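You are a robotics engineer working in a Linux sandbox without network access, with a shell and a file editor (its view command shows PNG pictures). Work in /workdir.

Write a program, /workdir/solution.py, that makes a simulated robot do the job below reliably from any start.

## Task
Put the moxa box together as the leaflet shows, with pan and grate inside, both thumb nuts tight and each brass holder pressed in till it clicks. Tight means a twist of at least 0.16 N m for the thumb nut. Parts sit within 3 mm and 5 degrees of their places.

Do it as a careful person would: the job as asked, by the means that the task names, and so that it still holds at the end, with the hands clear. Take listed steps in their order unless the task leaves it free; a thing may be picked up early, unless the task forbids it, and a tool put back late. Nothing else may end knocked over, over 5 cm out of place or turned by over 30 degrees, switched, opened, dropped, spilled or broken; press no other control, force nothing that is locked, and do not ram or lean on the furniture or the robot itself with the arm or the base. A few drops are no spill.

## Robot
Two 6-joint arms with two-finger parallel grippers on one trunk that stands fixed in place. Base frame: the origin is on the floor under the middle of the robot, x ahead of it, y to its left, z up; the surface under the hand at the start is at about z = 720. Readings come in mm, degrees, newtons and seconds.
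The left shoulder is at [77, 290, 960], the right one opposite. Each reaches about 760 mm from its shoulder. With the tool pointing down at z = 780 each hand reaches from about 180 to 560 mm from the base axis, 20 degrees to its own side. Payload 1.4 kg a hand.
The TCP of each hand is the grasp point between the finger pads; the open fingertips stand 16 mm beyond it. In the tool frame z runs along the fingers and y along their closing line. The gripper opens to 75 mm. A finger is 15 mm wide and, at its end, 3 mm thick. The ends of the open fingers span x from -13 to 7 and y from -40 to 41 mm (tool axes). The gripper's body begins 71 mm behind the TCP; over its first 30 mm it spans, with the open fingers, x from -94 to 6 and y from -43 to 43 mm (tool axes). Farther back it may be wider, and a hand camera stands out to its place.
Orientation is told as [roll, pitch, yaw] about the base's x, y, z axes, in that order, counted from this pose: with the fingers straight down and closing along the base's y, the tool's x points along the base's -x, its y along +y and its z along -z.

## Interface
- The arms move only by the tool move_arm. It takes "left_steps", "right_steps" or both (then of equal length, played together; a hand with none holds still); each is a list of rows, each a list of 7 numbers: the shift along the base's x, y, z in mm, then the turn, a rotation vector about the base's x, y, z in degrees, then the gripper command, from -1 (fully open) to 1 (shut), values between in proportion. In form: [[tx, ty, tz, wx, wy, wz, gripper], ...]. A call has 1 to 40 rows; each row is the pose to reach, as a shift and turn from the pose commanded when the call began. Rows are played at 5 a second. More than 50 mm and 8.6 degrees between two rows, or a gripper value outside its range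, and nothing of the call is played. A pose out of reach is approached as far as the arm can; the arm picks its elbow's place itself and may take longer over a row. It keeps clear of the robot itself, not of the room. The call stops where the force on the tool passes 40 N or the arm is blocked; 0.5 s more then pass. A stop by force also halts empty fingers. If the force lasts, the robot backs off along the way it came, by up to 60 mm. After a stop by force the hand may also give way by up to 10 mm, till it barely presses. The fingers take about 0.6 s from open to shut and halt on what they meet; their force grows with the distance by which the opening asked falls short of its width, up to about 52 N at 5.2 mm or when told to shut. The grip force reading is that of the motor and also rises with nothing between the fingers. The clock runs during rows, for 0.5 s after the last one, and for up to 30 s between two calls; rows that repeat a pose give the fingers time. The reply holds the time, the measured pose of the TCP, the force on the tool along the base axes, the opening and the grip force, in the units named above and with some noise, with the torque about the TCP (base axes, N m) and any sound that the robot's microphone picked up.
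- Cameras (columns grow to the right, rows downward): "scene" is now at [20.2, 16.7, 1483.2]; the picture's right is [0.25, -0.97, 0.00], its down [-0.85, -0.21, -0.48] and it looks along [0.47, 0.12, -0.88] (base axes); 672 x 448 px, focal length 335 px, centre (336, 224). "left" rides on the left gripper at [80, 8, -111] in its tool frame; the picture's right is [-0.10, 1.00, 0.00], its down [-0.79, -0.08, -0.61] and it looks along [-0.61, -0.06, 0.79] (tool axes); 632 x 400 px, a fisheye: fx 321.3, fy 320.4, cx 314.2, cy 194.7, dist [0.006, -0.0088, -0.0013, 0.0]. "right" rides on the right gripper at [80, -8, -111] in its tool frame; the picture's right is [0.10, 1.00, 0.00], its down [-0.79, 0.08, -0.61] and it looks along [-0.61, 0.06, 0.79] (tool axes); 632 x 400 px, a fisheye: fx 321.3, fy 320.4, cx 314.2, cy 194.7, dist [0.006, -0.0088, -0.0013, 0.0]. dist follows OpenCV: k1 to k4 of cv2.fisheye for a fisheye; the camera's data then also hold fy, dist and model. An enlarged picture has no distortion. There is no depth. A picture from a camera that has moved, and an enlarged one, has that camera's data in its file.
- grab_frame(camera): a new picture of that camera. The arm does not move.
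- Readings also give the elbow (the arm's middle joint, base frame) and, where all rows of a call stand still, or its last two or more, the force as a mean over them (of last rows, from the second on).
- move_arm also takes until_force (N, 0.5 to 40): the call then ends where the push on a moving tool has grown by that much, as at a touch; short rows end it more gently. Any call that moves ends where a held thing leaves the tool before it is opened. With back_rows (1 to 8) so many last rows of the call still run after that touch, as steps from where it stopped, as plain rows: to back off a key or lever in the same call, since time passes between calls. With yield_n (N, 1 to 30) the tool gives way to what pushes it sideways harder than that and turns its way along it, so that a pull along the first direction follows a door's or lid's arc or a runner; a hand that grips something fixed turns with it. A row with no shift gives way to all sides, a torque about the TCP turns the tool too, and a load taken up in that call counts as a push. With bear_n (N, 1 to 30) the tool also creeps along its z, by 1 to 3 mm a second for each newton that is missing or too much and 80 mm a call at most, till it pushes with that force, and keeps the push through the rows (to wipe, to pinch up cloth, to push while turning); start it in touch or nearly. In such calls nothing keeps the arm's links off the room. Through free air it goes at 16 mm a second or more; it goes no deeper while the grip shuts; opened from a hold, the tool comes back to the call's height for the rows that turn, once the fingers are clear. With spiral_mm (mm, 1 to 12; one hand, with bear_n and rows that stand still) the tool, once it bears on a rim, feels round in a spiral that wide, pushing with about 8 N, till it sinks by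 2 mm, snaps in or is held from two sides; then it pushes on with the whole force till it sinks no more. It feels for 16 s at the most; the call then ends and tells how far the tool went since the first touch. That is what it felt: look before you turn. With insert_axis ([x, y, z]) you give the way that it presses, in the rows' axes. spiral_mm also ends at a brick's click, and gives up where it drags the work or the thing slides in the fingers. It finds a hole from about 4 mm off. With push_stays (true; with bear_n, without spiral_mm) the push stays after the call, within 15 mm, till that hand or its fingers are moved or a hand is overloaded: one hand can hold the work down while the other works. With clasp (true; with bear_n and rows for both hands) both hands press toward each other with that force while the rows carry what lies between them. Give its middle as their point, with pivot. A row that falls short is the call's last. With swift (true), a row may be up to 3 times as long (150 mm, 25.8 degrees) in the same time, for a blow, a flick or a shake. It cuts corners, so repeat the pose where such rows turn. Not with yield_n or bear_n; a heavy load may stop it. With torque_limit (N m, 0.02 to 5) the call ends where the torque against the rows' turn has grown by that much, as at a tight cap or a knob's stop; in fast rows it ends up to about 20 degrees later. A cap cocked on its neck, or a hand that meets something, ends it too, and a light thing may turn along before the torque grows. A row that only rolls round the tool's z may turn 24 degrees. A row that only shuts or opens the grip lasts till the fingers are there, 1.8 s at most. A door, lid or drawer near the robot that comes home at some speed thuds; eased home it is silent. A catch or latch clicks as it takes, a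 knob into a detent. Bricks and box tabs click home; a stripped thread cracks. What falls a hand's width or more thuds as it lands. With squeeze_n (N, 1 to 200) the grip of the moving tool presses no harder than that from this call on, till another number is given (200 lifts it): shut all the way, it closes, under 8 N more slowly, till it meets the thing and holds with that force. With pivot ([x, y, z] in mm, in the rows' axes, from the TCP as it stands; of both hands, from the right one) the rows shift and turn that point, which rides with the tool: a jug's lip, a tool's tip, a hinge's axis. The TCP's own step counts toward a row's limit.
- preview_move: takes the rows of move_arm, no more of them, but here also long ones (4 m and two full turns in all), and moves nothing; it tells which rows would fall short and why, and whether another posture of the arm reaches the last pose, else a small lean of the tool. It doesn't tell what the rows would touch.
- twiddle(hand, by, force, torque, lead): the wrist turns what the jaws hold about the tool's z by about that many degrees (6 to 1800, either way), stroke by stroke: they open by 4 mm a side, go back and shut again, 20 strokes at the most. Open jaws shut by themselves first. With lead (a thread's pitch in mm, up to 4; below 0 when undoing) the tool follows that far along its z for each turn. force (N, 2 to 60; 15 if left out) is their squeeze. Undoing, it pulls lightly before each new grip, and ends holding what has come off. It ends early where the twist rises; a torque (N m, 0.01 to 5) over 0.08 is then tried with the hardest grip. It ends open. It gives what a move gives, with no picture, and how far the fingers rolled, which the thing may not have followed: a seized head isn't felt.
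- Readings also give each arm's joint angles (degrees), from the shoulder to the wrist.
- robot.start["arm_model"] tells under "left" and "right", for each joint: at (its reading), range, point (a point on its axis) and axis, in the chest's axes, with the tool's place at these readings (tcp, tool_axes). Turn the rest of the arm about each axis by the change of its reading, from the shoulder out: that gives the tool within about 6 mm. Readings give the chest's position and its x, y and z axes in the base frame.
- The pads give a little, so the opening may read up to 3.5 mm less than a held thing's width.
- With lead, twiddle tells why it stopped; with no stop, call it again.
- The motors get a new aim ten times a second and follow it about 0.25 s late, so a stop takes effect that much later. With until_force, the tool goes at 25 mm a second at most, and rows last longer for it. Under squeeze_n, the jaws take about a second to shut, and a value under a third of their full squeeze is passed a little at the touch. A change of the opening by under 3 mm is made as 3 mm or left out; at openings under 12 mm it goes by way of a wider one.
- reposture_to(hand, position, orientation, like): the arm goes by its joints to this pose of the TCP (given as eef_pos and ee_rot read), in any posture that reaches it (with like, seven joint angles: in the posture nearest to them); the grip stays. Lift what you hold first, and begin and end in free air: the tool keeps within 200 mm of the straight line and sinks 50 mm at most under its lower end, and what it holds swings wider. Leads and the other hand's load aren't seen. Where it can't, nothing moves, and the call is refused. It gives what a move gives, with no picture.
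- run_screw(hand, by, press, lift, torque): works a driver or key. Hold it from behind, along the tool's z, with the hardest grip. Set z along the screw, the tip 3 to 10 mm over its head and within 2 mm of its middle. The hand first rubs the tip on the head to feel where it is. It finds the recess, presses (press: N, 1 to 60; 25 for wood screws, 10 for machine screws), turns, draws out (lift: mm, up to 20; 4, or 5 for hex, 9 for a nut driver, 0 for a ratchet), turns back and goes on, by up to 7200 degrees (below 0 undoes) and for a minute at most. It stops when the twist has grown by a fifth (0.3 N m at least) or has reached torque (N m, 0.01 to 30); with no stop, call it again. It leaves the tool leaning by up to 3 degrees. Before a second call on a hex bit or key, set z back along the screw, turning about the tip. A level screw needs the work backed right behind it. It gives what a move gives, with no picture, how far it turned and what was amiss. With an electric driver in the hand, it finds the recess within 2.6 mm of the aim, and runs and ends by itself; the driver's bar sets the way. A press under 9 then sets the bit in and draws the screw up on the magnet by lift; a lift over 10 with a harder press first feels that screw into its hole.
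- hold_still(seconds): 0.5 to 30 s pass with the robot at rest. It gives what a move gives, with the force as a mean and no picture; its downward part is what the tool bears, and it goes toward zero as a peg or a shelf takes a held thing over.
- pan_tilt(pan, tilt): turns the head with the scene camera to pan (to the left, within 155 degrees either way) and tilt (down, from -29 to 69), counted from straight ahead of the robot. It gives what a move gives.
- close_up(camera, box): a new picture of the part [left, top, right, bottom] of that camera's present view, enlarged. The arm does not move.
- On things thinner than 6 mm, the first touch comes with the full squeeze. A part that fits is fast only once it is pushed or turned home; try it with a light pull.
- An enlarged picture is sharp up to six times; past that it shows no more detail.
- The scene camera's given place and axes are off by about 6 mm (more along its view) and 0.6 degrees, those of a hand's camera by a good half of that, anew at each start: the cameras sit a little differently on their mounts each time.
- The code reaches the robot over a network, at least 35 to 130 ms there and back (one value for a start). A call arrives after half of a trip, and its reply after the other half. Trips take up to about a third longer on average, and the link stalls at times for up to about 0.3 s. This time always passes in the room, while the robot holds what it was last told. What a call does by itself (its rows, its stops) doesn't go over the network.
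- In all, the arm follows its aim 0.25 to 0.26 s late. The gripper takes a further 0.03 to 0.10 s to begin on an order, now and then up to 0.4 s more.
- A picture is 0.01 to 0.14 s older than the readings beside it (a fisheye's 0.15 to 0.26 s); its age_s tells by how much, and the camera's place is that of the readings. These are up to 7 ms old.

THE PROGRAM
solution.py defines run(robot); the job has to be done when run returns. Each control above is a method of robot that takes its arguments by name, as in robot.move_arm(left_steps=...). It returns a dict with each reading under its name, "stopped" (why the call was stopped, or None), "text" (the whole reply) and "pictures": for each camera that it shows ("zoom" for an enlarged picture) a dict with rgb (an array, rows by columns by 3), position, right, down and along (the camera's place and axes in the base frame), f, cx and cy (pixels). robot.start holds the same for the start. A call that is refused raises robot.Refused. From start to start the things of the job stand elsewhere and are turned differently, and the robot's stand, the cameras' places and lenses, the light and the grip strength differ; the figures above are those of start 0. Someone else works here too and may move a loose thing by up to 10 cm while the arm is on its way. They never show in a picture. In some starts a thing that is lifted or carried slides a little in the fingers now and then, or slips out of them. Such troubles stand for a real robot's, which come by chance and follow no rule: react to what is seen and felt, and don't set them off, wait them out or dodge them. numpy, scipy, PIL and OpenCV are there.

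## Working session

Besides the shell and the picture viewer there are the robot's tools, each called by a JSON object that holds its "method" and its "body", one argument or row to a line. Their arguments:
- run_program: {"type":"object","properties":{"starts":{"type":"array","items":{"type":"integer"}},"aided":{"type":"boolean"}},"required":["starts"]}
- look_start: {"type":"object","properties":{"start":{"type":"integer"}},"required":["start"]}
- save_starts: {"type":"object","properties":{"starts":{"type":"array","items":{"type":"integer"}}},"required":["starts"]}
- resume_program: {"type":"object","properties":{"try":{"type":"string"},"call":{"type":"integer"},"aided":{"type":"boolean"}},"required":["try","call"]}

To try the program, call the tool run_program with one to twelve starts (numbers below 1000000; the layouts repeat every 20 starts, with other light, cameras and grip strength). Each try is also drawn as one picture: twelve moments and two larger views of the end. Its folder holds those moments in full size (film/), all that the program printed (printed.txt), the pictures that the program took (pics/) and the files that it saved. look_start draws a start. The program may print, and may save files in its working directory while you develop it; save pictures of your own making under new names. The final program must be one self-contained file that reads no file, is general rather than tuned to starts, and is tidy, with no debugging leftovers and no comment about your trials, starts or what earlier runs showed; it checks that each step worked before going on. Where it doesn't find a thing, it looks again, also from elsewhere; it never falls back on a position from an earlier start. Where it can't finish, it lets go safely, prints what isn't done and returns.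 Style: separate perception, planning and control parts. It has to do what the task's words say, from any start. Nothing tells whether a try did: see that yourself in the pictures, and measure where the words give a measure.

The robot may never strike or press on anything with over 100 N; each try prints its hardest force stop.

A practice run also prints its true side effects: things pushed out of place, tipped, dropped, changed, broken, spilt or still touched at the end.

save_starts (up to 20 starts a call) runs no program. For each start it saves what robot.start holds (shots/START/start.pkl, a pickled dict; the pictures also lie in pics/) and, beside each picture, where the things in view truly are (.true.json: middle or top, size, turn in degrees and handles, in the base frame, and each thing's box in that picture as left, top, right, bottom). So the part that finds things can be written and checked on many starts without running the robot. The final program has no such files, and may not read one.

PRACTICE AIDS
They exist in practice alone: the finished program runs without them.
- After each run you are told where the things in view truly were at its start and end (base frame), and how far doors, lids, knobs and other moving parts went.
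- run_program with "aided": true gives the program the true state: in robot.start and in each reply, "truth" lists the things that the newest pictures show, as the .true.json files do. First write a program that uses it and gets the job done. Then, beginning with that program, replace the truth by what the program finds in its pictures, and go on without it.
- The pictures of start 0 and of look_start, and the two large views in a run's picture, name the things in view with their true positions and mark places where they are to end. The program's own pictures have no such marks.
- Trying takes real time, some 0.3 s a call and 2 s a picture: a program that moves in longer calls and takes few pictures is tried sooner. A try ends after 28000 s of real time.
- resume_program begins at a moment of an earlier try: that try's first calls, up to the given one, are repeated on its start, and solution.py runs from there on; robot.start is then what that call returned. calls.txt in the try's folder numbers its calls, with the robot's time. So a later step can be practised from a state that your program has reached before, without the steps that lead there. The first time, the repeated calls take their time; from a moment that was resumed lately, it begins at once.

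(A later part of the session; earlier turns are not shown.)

```bash
cd /workdir && cat src/30_fit.py src/35_calibration.py
```

```text
# ======================================================================================
# Perception: pictures, and fitting solids to their edges
# ======================================================================================

TONES = np.array([[0.2, 1.2, 0.0], [0.2, -1.2, 0.8], [0.2, 0.0, -0.8]], np.float32)   # brightness, two hues


class View:
    """A picture with its lens, and the pose (right, down, along) that its camera is taken to have."""

    def __init__(self, picture):
        self.rgb = np.asarray(picture["rgb"], np.float32)
        self.size = np.array(self.rgb.shape[1::-1])
        self.focal = np.array([picture["f"], picture.get("fy", picture["f"])], float)
        self.centre = np.array([picture["cx"], picture["cy"]]) - 0.5
        self.fisheye = picture.get("model") == "fisheye"
        self.bend = np.r_[1.0, picture["dist"]][::-1] if self.fisheye else None
        axes = np.c_[picture["right"], picture["down"], picture["along"]]
        self.given = pose(Rotation.from_matrix(axes).as_matrix(), picture["position"])
        self.pose = self.given
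        self.hidden = np.zeros(self.rgb.shape[:2], np.uint8)
        self.tones = cv2.GaussianBlur(self.rgb @ TONES, (0, 0), 0.7)

    @property
    def eye(self):
        return self.pose[:3, 3]

    def project(self, points):
        p = (np.asarray(points, float) - self.eye) @ self.pose[:3, :3]
        if not self.fisheye:
            return self.centre + self.focal * p[..., :2] / np.maximum(p[..., 2:], 1.0)
        off_axis = np.arctan2(norm(p[..., :2], axis=-1, keepdims=True), p[..., 2:]).clip(0, 1.5)
        return self.centre + self.focal * unit(p[..., :2]) * off_axis * np.polyval(self.bend, off_axis ** 2)

    def across(self, points, along):
        """The direction in the picture that is square to each edge."""
        return unit(self.project(points + 0.1 * along) - self.project(points))[:, ::-1] * [1, -1]

    def rays(self, pixels):
        p = (np.asarray(pixels, float) - self.centre) / self.focal
        if not self.fisheye:
            return unit(np.concatenate([p, np.ones_like(p[..., :1])], -1)) @ self.pose[:3, :3].T
        bent = off_axis = norm(p, axis=-1, keepdims=True)
        for _ in range(3):
            off_axis = bent / np.polyval(self.bend, off_axis ** 2)
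        return np.concatenate([unit(p) * np.sin(off_axis), np.cos(off_axis)], -1) @ self.pose[:3, :3].T

    def on_level(self, pixels, z):
        """Where the rays of these pixels meet a level plane."""
        rays = self.rays(pixels)
        return self.eye + rays * (z - self.eye[2]) / np.minimum(rays[..., 2:], -1e-3)

    def scale(self, point):
        """Pixels to a millimetre at a point."""
        return self.focal[0] / norm(point - self.eye)

    def shows(self, pixels, border=3):
        inside = np.all((pixels >= border) & (pixels < self.size - 1 - border), axis=-1)
        column, row = np.moveaxis(np.clip(np.rint(pixels), 0, self.size - 1).astype(int), -1, 0)
        return inside & (self.hidden[row, column] == 0)

    def hide(self, points):
        """Marks the outline round these points as covered by the robot."""
        pixels = self.project(points).clip(-5000, 5000).astype(np.int32)
        cv2.fillConvexPoly(self.hidden, cv2.convexHull(pixels), 1)

    def sample(self, image, pixels):
        flat = pixels.astype(np.float32).reshape(len(pixels), -1, 2)
        values = cv2.remap(image, flat, None, cv2.INTER_LINEAR, borderMode=cv2.BORDER_REPLICATE)
        return values.reshape(*pixels.shape[:-1], *image.shape[2:])


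def expected_edges(view, bodies, others, spacing=7.0):
    """The edges that some bodies should show in a view: points, directions, steps in tone, gloss, trust."""
    found = [(np.zeros((0, 3)), np.zeros((0, 3)))]
    for body in bodies:
        eye = apply(inv(body.pose), view.eye)
        step = min(spacing / view.scale(body.middle), body.shape.reach / 6)
        found += [(apply(body.pose, points), along @ body.pose[:3, :3].T) for solid in body.shape.solids
                  if solid.sharp for points, along in solid.edges(eye, step)]
    points, along = stacked(found)
    pixels, across = view.project(points), view.across(points, along)
    keep = np.flatnonzero(view.shows(pixels + 2 * across) & view.shows(pixels - 2 * across))
    if not len(keep):
        return points[keep], along[keep], np.zeros((0, 3)), np.zeros(0), np.zeros(0)
    everything = [*bodies, *others]
    depth = cast(everything, view.eye, unit(points[keep] - view.eye), len(bodies))[0]
    keep = keep[depth > norm(points[keep] - view.eye, axis=1) - 0.7]
    beside = view.rays(np.vstack([pixels[keep] + s * across[keep] for s in (-1.3, 1.3)]))
    _, looks, index = cast(everything, view.eye, beside, len(bodies))
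    looks, index = looks.reshape(2, -1, 4), index.reshape(2, -1)
    contrast, gloss = (looks[1] - looks[0])[:, :3] @ TONES, looks[..., 3].max(0)
    clear = (norm(contrast, axis=1) > 9) | ((gloss > 0) & (index[0] != index[1]))
    clear &= index.min(0) >= 0
    faint = (looks[..., 3].min(0) > 0) | (looks[..., :3].max((0, 2)) < 70) & bodies[0].shape.round
    trust = np.where(faint & (index[0] == index[1]), 0.2, 1.0)
    return points[keep[clear]], along[keep[clear]], contrast[clear], gloss[clear], trust[clear]


class Edges:
    """Expected edges, and the steps in a picture that lie within some pixels of each."""

    def __init__(self, view, search, points, along, contrast, gloss=0.0, trust=1.0):
        self.view, self.points, self.trust = view, points, trust * np.ones(len(points))
        self.pixels, self.across = view.project(points), view.across(points, along)
        self.offsets = self.strengths = np.zeros((0, 1))
        if len(points):
            self.find(contrast, gloss, search)

    def __len__(self):
        return len(self.points)

    def find(self, contrast, gloss, search):
        """Notes, across each edge, the few steps in the picture that are most like the one expected."""
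        s = np.arange(-search - 1.5, search + 1.6, 0.5)
        path = self.pixels[:, None] + s[:, None] * self.across[:, None]
        along = self.across[:, None, ::-1] * [-1, 1]
        tones = sum(self.view.sample(self.view.tones, path + t * along) for t in (-1.2, 0, 1.2)) / 3
        steps, s = tones[:, 4:] - tones[:, :-4], s[2:-2]
        size = norm(steps, axis=2)
        likeness = np.einsum("nsk,nk->ns", steps, unit(contrast)) / np.maximum(size, 1e-6)
        likeness = np.maximum(likeness, np.reshape(gloss, (-1, 1)))
        before, here, after = size[:, :-2], size[:, 1:-1], size[:, 2:]
        peak = (here >= before) & (here > after) & self.view.shows(path[:, 3:-3], 2)
        wanted = np.clip(np.minimum(0.3 * norm(contrast, axis=1, keepdims=True), 0.16 * tones[:, 3:-3, 0]), 6, 20)
        strength = peak * np.clip((here - 2) / wanted, 0, 1) ** 2 * np.clip((likeness[:, 1:-1] - 0.2) / 0.5, 0, 1)
        place = s[1:-1] + 0.25 * (after - before) / np.maximum(2 * here - before - after, 1e-6)
        best = np.argsort(-strength * (1 + here / 100), axis=1)[:, :5]
        self.offsets = np.take_along_axis(place, best, 1).clip(-999, 999)
        self.strengths = np.take_along_axis(strength, best, 1)

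    def slopes(self, about):
        """How each edge moves across itself, in pixels, with a step of its body about a point."""
        by_shift = np.stack([((self.view.project(self.points + 0.1 * e) - self.pixels) * self.across).sum(1) * 10
                             for e in np.eye(3)], 1)
        return np.c_[by_shift, np.cross(self.points - about, by_shift)]

    def pull(self, moves, blur):
        """For edges moved by so much: how far off the picture's steps lie, and how much each counts."""
        gaps = self.offsets - moves[:, None]
        weights = self.strengths * np.exp(-0.5 * (gaps / blur) ** 2)
        total = weights.sum(1)
        return (weights * gaps).sum(1) / np.maximum(total, 1e-9), self.trust * total / (total + 0.15)

    def match(self, moves, blur):
        """For edges moved by so much: how well the picture bears each out, from 0 to 1."""
        gaps = (self.offsets.T.astype(np.float32) - moves.T[..., None, :].astype(np.float32)) / blur
        return (self.strengths.T * np.exp(-0.5 * gaps ** 2)).max(-2).T


def spreads(shift, turn):
    """The covariance of a step with these spreads, in mm and degrees, along the base's axes."""
    return np.diag(np.r_[np.ones(3) * shift, np.ones(3) * rad(turn)] ** 2)


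def first_step(edge_sets, slopes, doubt, so_far, reach):
    """The best of a grid of steps along the two directions in which doubt moves the edges most."""
    root = np.linalg.cholesky(doubt)
    _, sizes, ways = np.linalg.svd(np.vstack(slopes) @ root, full_matrices=False)
    ways = (root @ ways[:2].T) / sizes[:2] * np.sqrt(sum(map(len, slopes)) / 2)
    ticks = np.linspace(-reach, reach, 2 * min(int(reach / 1.5), 10) + 1)
    steps = ways @ np.reshape(np.meshgrid(ticks, ticks), (2, -1))
    blur = max(1.3, reach / 10)
    score = sum(e.trust @ e.match(J @ steps, blur) for e, J in zip(edge_sets, slopes))
    whole = steps + so_far[:, None]
    score = score / sum(e.trust.sum() for e in edge_sets) - 0.008 * (whole * np.linalg.solve(doubt, whole)).sum(0)
    return steps[:, score.argmax()]


def solve_step(edge_sets, about, doubt, so_far, reach):
    """The step that brings edges onto their pictures, and the information that the pictures hold on it."""
    edge_sets = [e for e in edge_sets if len(e)]
    slopes = [e.slopes(about) for e in edge_sets]
    step, prior = np.zeros(6), inv(doubt)
    if reach > 4 and sum(map(len, slopes)) > 6:
        step = first_step(edge_sets, slopes, doubt, so_far, reach)
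    for width in np.geomspace(max(1.5, reach / 4), max(0.9, reach / 12), 10):
        information, gradient = np.zeros((6, 6)), np.zeros(6)
        for edges, J in zip(edge_sets, slopes):
            gaps, weights = edges.pull(J @ step, width)
            weights = weights / (0.35 * width) ** 2 / (1 + weights.sum() / 40)
            information += J.T @ (J * weights[:, None])
            gradient += J.T @ (weights * gaps)
        step += np.linalg.solve(information + prior, gradient - prior @ (step + so_far))
    return step, information


@dataclass
class Fit:
    pose: np.ndarray
    information: np.ndarray     # on a step about the point that the fit turned round
    match: float                # the share of the expected edges that the pictures show
    count: float


def mean_match(edge_sets, step, about, blur):
    count = sum(e.trust.sum() for e in edge_sets)
    return sum(e.trust @ e.match(e.slopes(about) @ step, blur) for e in edge_sets if len(e)) / max(count, 1), count


def fit_body(views, body, others, doubt, search, rounds=3):
    """Fits a body's pose to views; doubt is the covariance of its pose, search how far to look in mm."""
    T, about = body.pose, body.middle
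    scale = max(view.scale(about) for view in views)
    for reach in np.geomspace(max(search * scale, 3.0), 3.0, rounds):
        edge_sets = [Edges(view, reach, *expected_edges(view, [body.at(T)], others)) for view in views]
        step, information = solve_step(edge_sets, about, doubt, step_between(body.pose, T, about), reach)
        T = moved(T, step, about)
    return Fit(T, information, *mean_match(edge_sets, step, about, max(1.0, 0.4 * scale)))


def unlikeness(rgb, looks):
    """How far colours are from finishes; brightness counts little, since it changes with light and shade."""
    r, g, b = (np.log(rgb + 12) - np.log(looks[:, :3] + 12)).T
    return np.sqrt(((r + g + b) / 2.1) ** 2 + ((r - b) / 0.25) ** 2 + ((g - (r + b) / 2) / 0.1) ** 2)


def filling(view, body, others):
    """The share of a body's outline in which the picture's colours are more its own than those behind it."""
    corners = view.project(body.skin)
    pixels = np.stack(np.meshgrid(*np.linspace(corners.min(0), corners.max(0), 30).T), -1).reshape(-1, 2)
    pixels = pixels[view.shows(pixels)]
    _, own, index = cast([body, *others], view.eye, view.rays(pixels), 1)
    pixels, own = pixels[index == 0], own[index == 0]
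    behind = cast(others, view.eye, view.rays(pixels))[1]
    telling = unlikeness(own[:, :3], behind) > 0.7
    if telling.sum() < 10:
        return 0.5
    rgb = view.sample(cv2.blur(view.rgb, (3, 3)), pixels[telling])
    return np.mean(unlikeness(rgb, own[telling]) < unlikeness(rgb, behind[telling]))


def fit_camera(views, expected, doubt, about):
    """Fits the common pose of views to the edges that are expected in each; doubt is its covariance."""
    first = views[0].pose
    search = 3 * np.sqrt(np.trace(doubt[3:, 3:]) / 3 + np.trace(doubt[:3, :3]) / 3 / norm(about - first[:3, 3]) ** 2)
    search = min(search, 0.14) * max(view.focal[0] for view in views)
    for reach in np.geomspace(max(search, 4.0), 3.0, 2 + int(search > 8) + int(search > 25)):
        edge_sets = [Edges(view, reach, *expected(view)) for view in views]
        step, information = solve_step(edge_sets, about, doubt, step_between(views[0].pose, first, about), reach)
        for view in views:
            view.pose = inv(moved(np.eye(4), step, about)) @ view.pose
    return Fit(views[0].pose, information, *mean_match(edge_sets, step, about, 1.0))


# ======================================================================================
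# Perception: where the hands and the cameras truly are
# ======================================================================================

class Calibration:
    """A Kalman filter for what lies between an arm's readings and the true poses of its tool and camera."""
    OFFSETS, SAG, BASE, MOUNT, REST = slice(0, 6), slice(6, 10), slice(10, 16), slice(16, 22), slice(22, 28)
    SPREADS = np.r_[rad([2.2] * 6 + [0.3] * 4), 8, 8, 6, rad([0.7, 0.7, 0.1]), 4, 3, 5, rad([0.3] * 3),
                    0.6, 0.6, 0.6, rad([0.2] * 3)]

    def __init__(self, linkage, mount):
        self.linkage, self.drawn_mount = linkage, mount
        self.state, self.covariance = np.zeros(len(self.SPREADS)), np.diag(self.SPREADS ** 2)
        self.last, self.unbase = None, np.eye(4)

    def bend(self, q, x):
        return x[self.OFFSETS] + np.r_[0, x[self.SAG] * self.linkage.loads(q), 0]

    def tool(self, q, x=None):
        x = self.state if x is None else x
        T = moved(self.linkage.tool(q + self.bend(q, x)), x[self.BASE], self.linkage.base)
        return moved(T, x[self.REST], T[:3, 3])

    def mount(self, x=None):
        return moved(self.drawn_mount, (self.state if x is None else x)[self.MOUNT], self.drawn_mount[:3, 3])

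    def joints(self, T):
        """The readings at which the tool truly has a pose, or None where it is out of reach."""
        x = self.state
        q = self.linkage.solve(self.unbase @ moved(T, -x[self.REST], T[:3, 3]))
        return None if q is None else q - self.bend(q - self.bend(q, x), x)

    def rough_joints(self, T):
        """The same to about a degree, but quicker."""
        q = self.linkage.solve(self.unbase @ T)
        return None if q is None else q - self.state[self.OFFSETS]

    def arrive(self, q):
        """What the model leaves unexplained holds only near the posture where it was seen."""
        kept = 0.0 if self.last is None else 0.95 * np.exp(-norm(q - self.last) / 0.8)
        self.last = q
        self.state[self.REST] *= kept
        self.covariance[self.REST] *= kept
        self.covariance[:, self.REST] *= kept
        self.covariance[self.REST, self.REST] += np.diag((1 - kept ** 2) * self.SPREADS[self.REST] ** 2)

    def learn(self, views, camera_of, expected, about, slack=1.0):
        """Fits the views' pose to the expected edges; camera_of gives that pose for a state."""
        prior = camera_of(self.state)
        H = np.column_stack([step_between(prior, camera_of(self.state + nudge), about)
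                             for nudge in np.diag(self.SPREADS / 100)]) / (self.SPREADS / 100)
        doubt = H @ self.covariance @ H.T + spreads(0.15, 0.04) * slack ** 2
        for view in views:
            view.pose = prior
        fit = fit_camera(views, expected, doubt, about)
        if fit.match < 0.5 or fit.count < 40:
            for view in views:
                view.pose = prior
            return False
        gain = self.covariance @ H.T @ inv(doubt)
        self.state = self.state + gain @ step_between(prior, fit.pose, about)
        self.covariance = self.covariance - gain @ (doubt - inv(fit.information + inv(doubt))) @ gain.T
        self.unbase = inv(moved(np.eye(4), self.state[self.BASE], self.linkage.base))
        return True


class Camera:
    """Takes pictures, and gives each its true pose and the outline of what the robot covers."""

    def __init__(self, robot, name):
        self.robot, self.name = robot, name

    def frame(self):
        return self.placed(View(self.robot.grab_frame(camera=self.name)["pictures"][self.name]))

    def enlarge(self, whole, middle, size):
        size = np.minimum(size, whole.size)
        corner = np.clip(middle - size / 2, 0, whole.size - size)
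        box = [int(v) for v in np.r_[corner, corner + size]]
        return self.placed(View(self.robot.close_up(camera=self.name, box=box)["pictures"]["zoom"]))

    def zoom(self, whole, points, most):
        """An enlarged picture, at most so many times, that holds these points."""
        pixels = whole.project(points)
        form = np.full(2, whole.size[0]) if whole.fisheye else whole.size
        share = max(1 / most, 1.25 * (np.ptp(pixels, axis=0) / form).max())
        return self.enlarge(whole, (pixels.min(0) + pixels.max(0)) / 2, form * min(share, (whole.size / form).min()))


class HandCamera(Camera):
    def __init__(self, robot, arm):
        super().__init__(robot, arm.side)
        self.arm, self.model = arm, arm.model

    def placed(self, view):
        T, width = self.arm.tool, self.arm.width
        view.pose = T @ self.model.mount()
        view.hidden[:] = 0
        tip, root = FINGER_OUTLINE[1:], [*FINGER_OUTLINE[[0, 1, 8, 9]], (7, 25, -52), (7, 25, -71), (-88, 25, -48),
                                         (-60, 0, -48), (7, 0, -71)]
        for points, side in itertools.product((tip, root), (-1, 1)):
            view.hide(apply(T, np.vstack([finger(points + np.array(margin), width, side)
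                                          for margin in ((0.3, 0.4, 0.4), (0, -0.4, 0))])))
        view.hide(apply(T, list(itertools.product((-94, 8), (-60, -20, 20, 60), (-57, -101)))))
        if view.fisheye:
            rows, columns = np.indices(view.hidden.shape)
            view.hidden[np.hypot(columns - view.centre[0], rows - view.centre[1]) > 1.04 * view.focal[0]] = 1
        return view

    def learn_mount(self, whole):
        """Finds how the camera sits on the hand, from the outlines of the empty fingers."""
        outlines = [finger(FINGER_OUTLINE, self.arm.width, side)[::side] for side in (-1, 1)]
        view = self.zoom(whole, apply(self.arm.tool, np.vstack(outlines)), 3)
        view.hidden[:] = 0
        points, along = stacked(line(a, b, 1.2) for outline in outlines for a, b in zip(outline, outline[1:]))

        def expected(view):
            shown = view.shows(view.project(points))
            return points[shown], along[shown], np.tile([-50.0, 0, 0], (shown.sum(), 1))

        return self.model.learn([view], self.model.mount, expected, np.zeros(3))

    def learn_pose(self, views, scene, held=None):
        """Finds where the hand truly is, from the things in the views that stay put."""
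        q = self.arm.joints
        self.model.arrive(q)
        landmarks = scene.fixtures + [part for part in scene.seated if part.shape is LID]
        others = scene.bodies(*landmarks) + ([held] if held else [])
        found = any(self.model.learn(views, lambda x: self.model.tool(q, x) @ self.model.mount(x),
                                     lambda view: expected_edges(view, landmarks, others, 9.0),
                                     self.arm.tool[:3, 3], slack) for slack in (1, 25))
        for view in views:
            self.placed(view)
        return found


class HeadCamera(Camera):
    def __init__(self, robot, arms):
        super().__init__(robot, "scene")
        self.arms, self.error = arms, np.eye(4)

    def placed(self, view):
        view.pose = view.given @ self.error
        view.hidden[:] = 0
        ball = unit(np.array([p for p in itertools.product((-1, 0, 1), repeat=3) if any(p)], float))
        for arm in self.arms:
            joints = arm.linkage.frames(arm.joints)[0]
            for a, b in zip(joints[:4], joints[1:]):
                view.hide(np.vstack([a + 60 * ball, b + 60 * ball]))
            centres, radii = hand_balls(OPEN)
            view.hide(np.vstack(apply(arm.tool, centres[::2])[:, None] + (radii[::2, None, None] + 14) * ball))
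        return view

    def tiles(self, whole, points):
        """Enlarged pictures that together hold these points."""
        pixels, size = whole.project(points).clip(0, whole.size), whole.size / 3
        low, high = pixels.min(0) + size / 2, pixels.max(0) - size / 2
        columns, rows = (np.linspace(a, b, 1 + int(np.ceil(max(b - a, 0) / (s - 4)))) for a, b, s in zip(low, high, size))
        return [self.enlarge(whole, np.array(middle), size) for middle in itertools.product(columns, rows)]

    def learn_pose(self, scene):
        """Ties the camera to the scene's fixtures."""
        whole = self.frame()
        views = [whole, *self.tiles(whole, scene.fixtures[0].skin)]
        others = scene.bodies(*scene.fixtures)
        for chosen, doubt in (([whole], spreads(8, 1)), (views[1:], spreads(3, 0.5))):
            fit = fit_camera(chosen, lambda view: expected_edges(view, scene.fixtures, others, 9.0), doubt,
                             scene.box.middle)
            self.error = inv(whole.given) @ fit.pose
            for view in views:
                self.placed(view)
        return fit.match > 0.45
```

```bash
cd /workdir && cat src/40_survey.py src/45_inspect.py
```

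```text
# ======================================================================================
# Perception: finding the board and the loose parts
# ======================================================================================

TABLE_HEIGHT = 720.0
WORK_AREA = np.array([[-275.0, -600], [290, 560]])      # corners on the table, from the board's middle
CELL = 2.5


def balanced(rgb, seen):
    """Colours with the light's cast taken out; walls and table are nearly grey."""
    shown = rgb[seen]
    bright = shown[(shown.min(1) > np.percentile(shown.min(1), 60)) & (shown.max(1) < 252)]
    return rgb / np.median(bright / bright[:, 1:2], axis=0) if len(bright) > 100 else rgb


def find_board(view):
    """The rough pose of the green work board, or None."""
    r, g, b = np.moveaxis(balanced(cv2.blur(view.rgb, (3, 3)), view.hidden == 0), -1, 0)
    green = (g - (r + b) / 2 > 0.06 * g) & (g > r) & (g > 45) & (view.hidden == 0)
    green = cv2.morphologyEx(green.astype(np.uint8), cv2.MORPH_OPEN, np.ones((3, 3)))
    count, labels, stats, _ = cv2.connectedComponentsWithStats(green)
    large = [k for k in range(1, count) if stats[k, cv2.CC_STAT_AREA] > 400]
    if not large:
        return None
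    points = view.on_level(np.argwhere(np.isin(labels, large))[:, ::-1], TABLE_HEIGHT + 14)
    middle, size, angle = cv2.minAreaRect(points[:, :2].astype(np.float32))
    if abs(min(size) - 320) > 40 or abs(max(size) - 860) > 70:
        return None
    return pose(rot_z(wrap(rad(angle if size[0] < size[1] else angle + 90), np.pi)), (*middle, TABLE_HEIGHT))


class Chart:
    """What pictures from one eye show of the work area, laid out flat."""

    def __init__(self, views, scene):
        xs, ys = (np.arange(a, b, CELL) for a, b in WORK_AREA.T)
        self.points = apply(scene.pose, np.stack(np.broadcast_arrays(xs[None], ys[:, None], 16.0), -1))
        self.eye, self.yaw = views[0].eye, heading(scene.pose[:, 0])
        rgb, self.seen = np.zeros(self.points.shape, np.float32), np.zeros(self.points.shape[:2], bool)
        for view in views:
            pixels = view.project(self.points)
            shown = view.shows(pixels, 1)
            rgb[shown] = view.sample(cv2.blur(view.rgb, (2, 2)), pixels + 0.5)[shown]
            self.seen |= shown
        self.rgb = balanced(rgb, self.seen).astype(np.float32) if self.seen.any() else rgb

    def cue(self, shape):
        """From 0 to 1, how much each cell has the colour that marks a shape."""
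        r, g, b = np.moveaxis(self.rgb + 6, -1, 0)
        bright, warm = self.rgb.max(2) + 6, (r - b) / r
        around = cv2.morphologyEx(bright, cv2.MORPH_CLOSE, np.ones((21, 21)))
        cue = {PAN: lambda: np.minimum((0.3 - warm) * 8, (0.09 - (2 * g - r - b) / (2 * g)) * 25),
               GRATE: lambda: (0.6 - bright / np.median(bright[self.seen])) * 5,
               LID: lambda: (warm - 0.2) * 8,
               NUT: lambda: np.minimum((0.7 - bright / around) * 4, (0.45 - warm) * 6),
               HOLDER: lambda: (warm - 0.5) * 4,
               STICK: lambda: ((g - r) / g - 0.2) * 6}[shape]()
        return np.clip(cue, 0, 1) * self.seen

    def peaks(self, score, least, apart):
        """The cells, best first, that beat all others within so many mm."""
        size = int(2 * apart / CELL) | 1
        cells = np.argwhere((score > least) & (score >= cv2.dilate(score, np.ones((size, size)))))
        return sorted(map(tuple, cells), key=lambda cell: -score[cell])

    def spots(self, shape):
        """Where small parts of a shape may be, best first; each with no known heading."""
        blur = {STICK: 3, NUT: 8, HOLDER: 11}[shape] / CELL
        score = cv2.GaussianBlur(self.cue(shape).astype(np.float32), (0, 0), blur)
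        return [(self.points[cell], None) for cell in self.peaks(score, 0.3 if shape is NUT else 0.15, 12)]

    def rectangles(self, shape):
        """Where a plate may be, and its heading, best first."""
        tones = self.rgb @ TONES
        dx, dy = (cv2.Sobel(tones, cv2.CV_32F, *order) / 4 for order in ((1, 0), (0, 1)))
        xx, xy, yy = ((a * b).sum(2) for a, b in ((dx, dx), (dx, dy), (dy, dy)))
        inner = cv2.erode(self.seen.astype(np.uint8), np.ones((3, 3)))
        half, cue = shape.solids[0].outline.half / CELL, self.cue(shape).astype(np.float32)
        grid = np.stack(np.meshgrid(*[np.arange(-50, 51)] * 2), -1)
        yaws, scores = rad(np.arange(0, 180, 6)), []
        for yaw in yaws:
            local, score = grid @ rot_z(yaw)[:2, :2], 1.0
            for k, (c, s) in enumerate(rot_z(yaw)[:2, :2].T):
                square = np.sqrt(np.maximum(c * c * xx + 2 * c * s * xy + s * s * yy, 0))
                steps = np.clip((square - 0.7 * np.sqrt(xx + yy)) / 4, 0, 1).astype(np.float32) * inner
                steps = cv2.dilate(steps, np.ones((3, 3)))
                for sign in (-1, 1):
                    side = (abs(local[..., k] - sign * half[k]) < 0.8) & (abs(local[..., 1 - k]) < half[1 - k])
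                    score = score * (0.1 + cv2.filter2D(steps, -1, side / side.sum()))
            inside = np.all(abs(local) < half, axis=-1)
            scores.append(np.abs(score) ** 0.25 * (0.3 + 0.7 * cv2.filter2D(cue, -1, inside / inside.sum())))
        best, turn = np.max(scores, 0), np.argmax(scores, 0)
        return [(self.points[cell], self.yaw + yaws[turn[cell]]) for cell in self.peaks(best, 0.3, 25)]


def postures(shape, yaw):
    """The ways in which a part may have come to rest."""
    if shape in PLATES:
        return [rot_z(yaw)]
    tilts = {NUT: {0: 1, 45: 8, 90: 12}, HOLDER: {0: 1, 180: 1, 81: 14}, STICK: {0: 1, 180: 1, 90: 24}}[shape]
    return [rot_z(2 * np.pi * k / n) @ rot_y(rad(tilt)) for tilt, n in tilts.items() for k in range(n)]


def rested(scene, body, *but):
    """The body let down on what is under it; a plate may tip over an edge."""
    if body.shape not in PLATES:
        under = scene.heights(body.middle + raised(Disc(8).rim(9)[0], 0), *but).max()
        return body.at(shifted(body.pose, UP * (under - body.skin[:, 2].min())))
    half = body.shape.solids[0].outline.half - 3
    local = raised(np.array(list(itertools.product(*np.linspace(-half, half, 13).T))), 0)
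    under = scene.heights(apply(body.pose, local), *but)
    plane = linprog([0, 0, 1], -np.c_[local[:, :2], np.ones(len(local))], -under, bounds=(None, None)).x
    R = body.pose[:3, :3] @ rot_between(UP, unit(np.r_[-plane[:2], 1]))
    return body.at(pose(R, (*body.pose[:2, 3], plane[2])))


def levelled(body):
    """A plate laid flat, with its heading kept; other parts stay as they are."""
    return body.at(pose(rot_z(heading(body.pose[:, 0])), body.pose[:3, 3])) if body.shape in PLATES else body


def mark_of(shape):
    """The point in a shape that its colour marks."""
    return UP * {STICK: 18}.get(shape, shape.solids[0].high / 2 if shape in PLATES else shape.height / 2)


def guesses(scene, shape, eye, point, yaw, *but):
    """The resting poses of a part whose mark lies on the ray from the eye through a point."""
    mark, ray, found = mark_of(shape), unit(point - eye), []
    first_hit = eye[2] + ray[2] * min(cast(scene.bodies(*but), eye, ray[None])[0][0], norm(point - eye) + 50)
    for R, level in itertools.product(postures(shape, yaw), {round(first_hit), TABLE_HEIGHT, TABLE_HEIGHT + 14}):
        level -= (shape.skin @ R[2] - mark @ R[2]).min()
        for _ in range(2):
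            at = eye + ray * (level - eye[2]) / ray[2]
            body = rested(scene, Body(shape, pose(R, at - R @ mark)), *but)
            level = apply(body.pose, mark)[2]
        steady = not 0.5 < body.tilt < 1 or np.ptp(scene.heights(body.middle + raised(Disc(40).rim(9)[0], 0), *but)) > 5
        if abs(level - at[2]) < 3 and steady and not any(np.allclose(body.pose, b.pose, atol=0.2) for b in found):
            found.append(body)
    return [body for body in found if shape in PLATES or scene.has_room(body, *but)]


def resting_doubt(body, shift):
    """The covariance of the pose of a part that was seen to rest somewhere."""
    if body.shape in PLATES:
        return spreads([shift, shift, 0.3], [0.3 + (body.tilt > 0.03)] * 2 + [4])
    standing = abs(body.axis[2]) > 0.995
    return spreads([shift, shift, 0.3 if standing else 0.8], 0.5 if standing else [4, 4, 12])


def merit(fit):
    """How well a fit shows a part; most parts stand upright."""
    return fit.match * min(1, fit.count / 36) + 0.06 * (fit.pose[2, 2] > 0.995)


def identify(scene, views, bodies, *but):
    """The guess that fits the views best, with its match."""
    others = scene.bodies(*but)

    def tried(body, search, rounds):
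        fit = fit_body(views, body, others, resting_doubt(body, 0.7 * search), search, rounds)
        return merit(fit), body.at(fit.pose)

    rough = sorted((tried(body, 9, 2) for body in bodies), key=lambda pair: -pair[0])
    return max((tried(rested(scene, levelled(body), *but), 3, 2) for _, body in rough[:4]), key=lambda pair: pair[0])


def in_stands(scene, camera, whole):
    """Notes the sticks that stand in their stands."""
    for stand in scene.stands:
        stick = Body(STICK, stand.pose)
        if scene.missing(STICK) and all(body.distance(stick.middle) > 3 for body in scene.loose):
            fit = fit_body([camera.zoom(whole, stick.skin, 6)], stick, scene.bodies(), spreads([1, 1, 0.5], 2), 4)
            if fit.match > 0.4 and fit.count > 15:
                scene.note(stick.at(fit.pose), fit.match)


def in_holes(scene, camera, whole):
    """What may be a holder that has fallen into one of the lid's holes, with its match."""
    for seat in scene.seats:
        if seat.shape is HOLDER and scene.host(seat) and not seat.part:
            upright, caught = scene.goal(seat, seat.proud), scene.goal(seat, 9.5)
            askew = [caught.at(turned(caught.pose, rot_z(rad(azimuth)) @ rot_y(rad(tilt)), caught.middle))
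                     for tilt in (18, 36) for azimuth in range(0, 360, 45)]
            views = [camera.zoom(whole, np.vstack([body.skin for body in askew]), 3 if whole.fisheye else 6)]
            fit = max((fit_body(views, body, scene.bodies(), spreads(2.5, 8), 6) for body in (upright, *askew)),
                      key=merit)
            yield merit(fit), upright.at(fit.pose)


def sightings(scene, camera, whole, chart, shape):
    """What may be a part of this shape, with its match, in the order of promise."""
    marks = chart.rectangles(shape) if shape in PLATES else chart.spots(shape)
    for wooden in (False, True):
        if wooden and shape is HOLDER:
            yield from in_holes(scene, camera, whole)
        for point, yaw in (mark for mark in marks if on_wood(scene, chart.eye, mark[0]) == wooden):
            bodies = [] if explained(scene, shape, chart.eye, point) else guesses(scene, shape, chart.eye, point, yaw)
            if bodies:
                view = camera.zoom(whole, np.vstack([body.skin for body in bodies]), 3 if whole.fisheye else 6)
                match, body = identify(scene, [view], bodies)
                yield match * (0.55 if wooden else 1), body


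def search(scene, camera, whole, views):
    """Looks in the views for all parts whose place isn't known for sure, and notes those that it finds."""
    earlier = [(match, body) for body, match in scene.loose.items() if match < SURE]
    scene.forget_doubtful()
    in_stands(scene, camera, whole)
    wanted = [shape for shape in (LID, GRATE, PAN, HOLDER, NUT, STICK) if scene.missing(shape)]
    chart = Chart(views, scene) if wanted else None
    for shape in wanted:
        doubtful = []
        for match, body in sightings(scene, camera, whole, chart, shape):
            if match < SURE or not scene.note(body, match):
                doubtful.append((match, body))
            if not scene.missing(shape) or len(doubtful) > 9:
                break
        for match, body in sorted(doubtful + earlier, key=lambda pair: -pair[0]):
            if match > 0.3 and body.shape is shape:
                scene.note(body, match)


def known_round(scene, eye, point, diameter):
    """The finishes and shapes of the known things that the eye should see round a point."""
    bodies = scene.bodies()
    _, looks, index = cast(bodies, eye, unit(point + raised(Disc(diameter).rim(9)[0], 0) - eye))
    return looks, [bodies[k].shape for k in index if k >= 0]


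def explained(scene, shape, eye, point):
    """Whether a thing that is known already accounts for what shows at a point."""
    looks, shapes = known_round(scene, eye, point, 8)
    return (np.sum(looks[:, :3].max(1) < 120) if shape is NUT else shapes.count(shape)) > len(looks) / 2


def on_wood(scene, eye, point):
    """Whether wood is known to be at a point; its colour and its holes can pass for small parts."""
    looks, shapes = known_round(scene, eye, point, 30)
    return sum(shape in (BOX, LID) for shape in shapes) > len(looks) / 2


def still_there(scene, views, body, least):
    """Whether the views bear a body out, or don't show its place."""
    fit = fit_body(views, body, scene.bodies(body), spreads(1, 1.5), 3, 2)
    return fit.match > least or fit.count < 8


def survey(scene, head):
    """Brings the list of loose parts up to date with the head's camera."""
    whole = head.frame()
    corners = apply(scene.pose, list(itertools.product(*WORK_AREA.T, [0])))
    views = head.tiles(whole, corners)
    scene.forget_doubtful()
    scene.loose = {body: match for body, match in scene.loose.items()
                   if still_there(scene, views, body, 0.25 if match == CONFIRMED else 0.4)}
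    search(scene, head, whole, views)


# ======================================================================================
# Perception: a close look with a hand's camera
# ======================================================================================

def close_views(camera, whole, *bodies):
    """The view that shows some bodies best: an enlarged one where they are small enough."""
    points = np.vstack([body.skin for body in bodies])
    fits = np.ptp(whole.project(points), axis=0).max() < 0.6 * whole.size[1]
    return [camera.zoom(whole, points, 3)] if fits else [whole]


def wrong_end(view, nut):
    """Whether a nut's hole shows at the end that is taken for its top, or is missing at the other."""
    facing = unit(view.eye - nut.middle) @ nut.axis
    grid = np.stack(np.meshgrid(*[np.arange(-7, 7.1, 0.5)] * 2), -1)
    face = apply(nut.pose, np.dstack([grid, np.full(grid.shape[:2], NUT.height * (facing > 0))]))
    bright, r = cv2.GaussianBlur(view.sample(view.tones, view.project(face))[..., 0], (0, 0), 2), norm(grid, axis=-1)
    holed = bright[r < 4].min() < 0.6 * np.median(bright[(r > 4.5) & (r < 7)])
    return abs(facing) > 0.3 and holed == (facing > 0)


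def find_again(scene, camera, whole, body):
    """A loose part as it shows from close by, or None where it isn't about where it was."""
    views, others = close_views(camera, whole, body), scene.bodies(body)

    def fitted(guess):
        shaky = 5 if guess.shape in PLATES and guess.tilt > 0.03 else 0.3
        return fit_body(views, guess, others, resting_doubt(guess, 3) + spreads([0, 0, 0.8], [shaky, shaky, 0]), 5)

    fits = [fitted(body)]
    if not scene.stand_of(body):
        fits.append(fitted(identify(scene, views, [body], body)[1]))
        rivals = [] if body.shape in PLATES else guesses(scene, body.shape, whole.eye,
                                                         apply(body.pose, mark_of(body.shape)), None, body)
        fits += [fitted(identify(scene, views, rivals, body)[1])] if rivals else []
    fit = max(zip((0.02, 0.04, 0), fits), key=lambda pair: pair[0] + merit(pair[1]))[1]
    if fit.match < 0.45 or fit.count < 20 or not scene.has_room(body.at(fit.pose), body):
        return None
    if body.shape is NUT and wrong_end(views[0], body.at(fit.pose)):
        fit = fitted(body.at(fit.pose).flipped)
    return body.at(fit.pose)


def see_seated(scene, camera, whole, seat):
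    """The part in or at a seat as it shows, or None."""
    body = scene.goal(seat, seat.proud)
    fit = fit_body(close_views(camera, whole, body), body, scene.bodies(seat.part), spreads([1, 1, 3], 1.5), 6)
    return body.at(fit.pose) if fit.match > 0.4 and fit.count > 15 else None


def see_held(scene, camera, views, slip):
    """The part in a hand as it shows, or None; it may have slid by about so many mm and degrees."""
    arm = camera.arm
    part, R = arm.load, arm.tool[:3, :3]
    pads = np.eye(6)
    pads[:3, :3] = pads[3:, 3:] = R
    pads[:3, 3:] = np.cross(R.T, part.middle - apply(arm.tool, (0, 0, 9))).T
    doubt = pads @ spreads([slip, 0.4, slip], [0.7, 2 * slip, 0.7]) @ pads.T
    doubt[3:, 3:] += np.outer(part.axis, part.axis) * rad(slip) ** 2
    fit = fit_body(views, part, scene.bodies(), doubt, 2.5 * slip + 0.03 * part.shape.radius, 4)
    return part.at(fit.pose) if fit.match > 0.4 and fit.count > 12 else None
```

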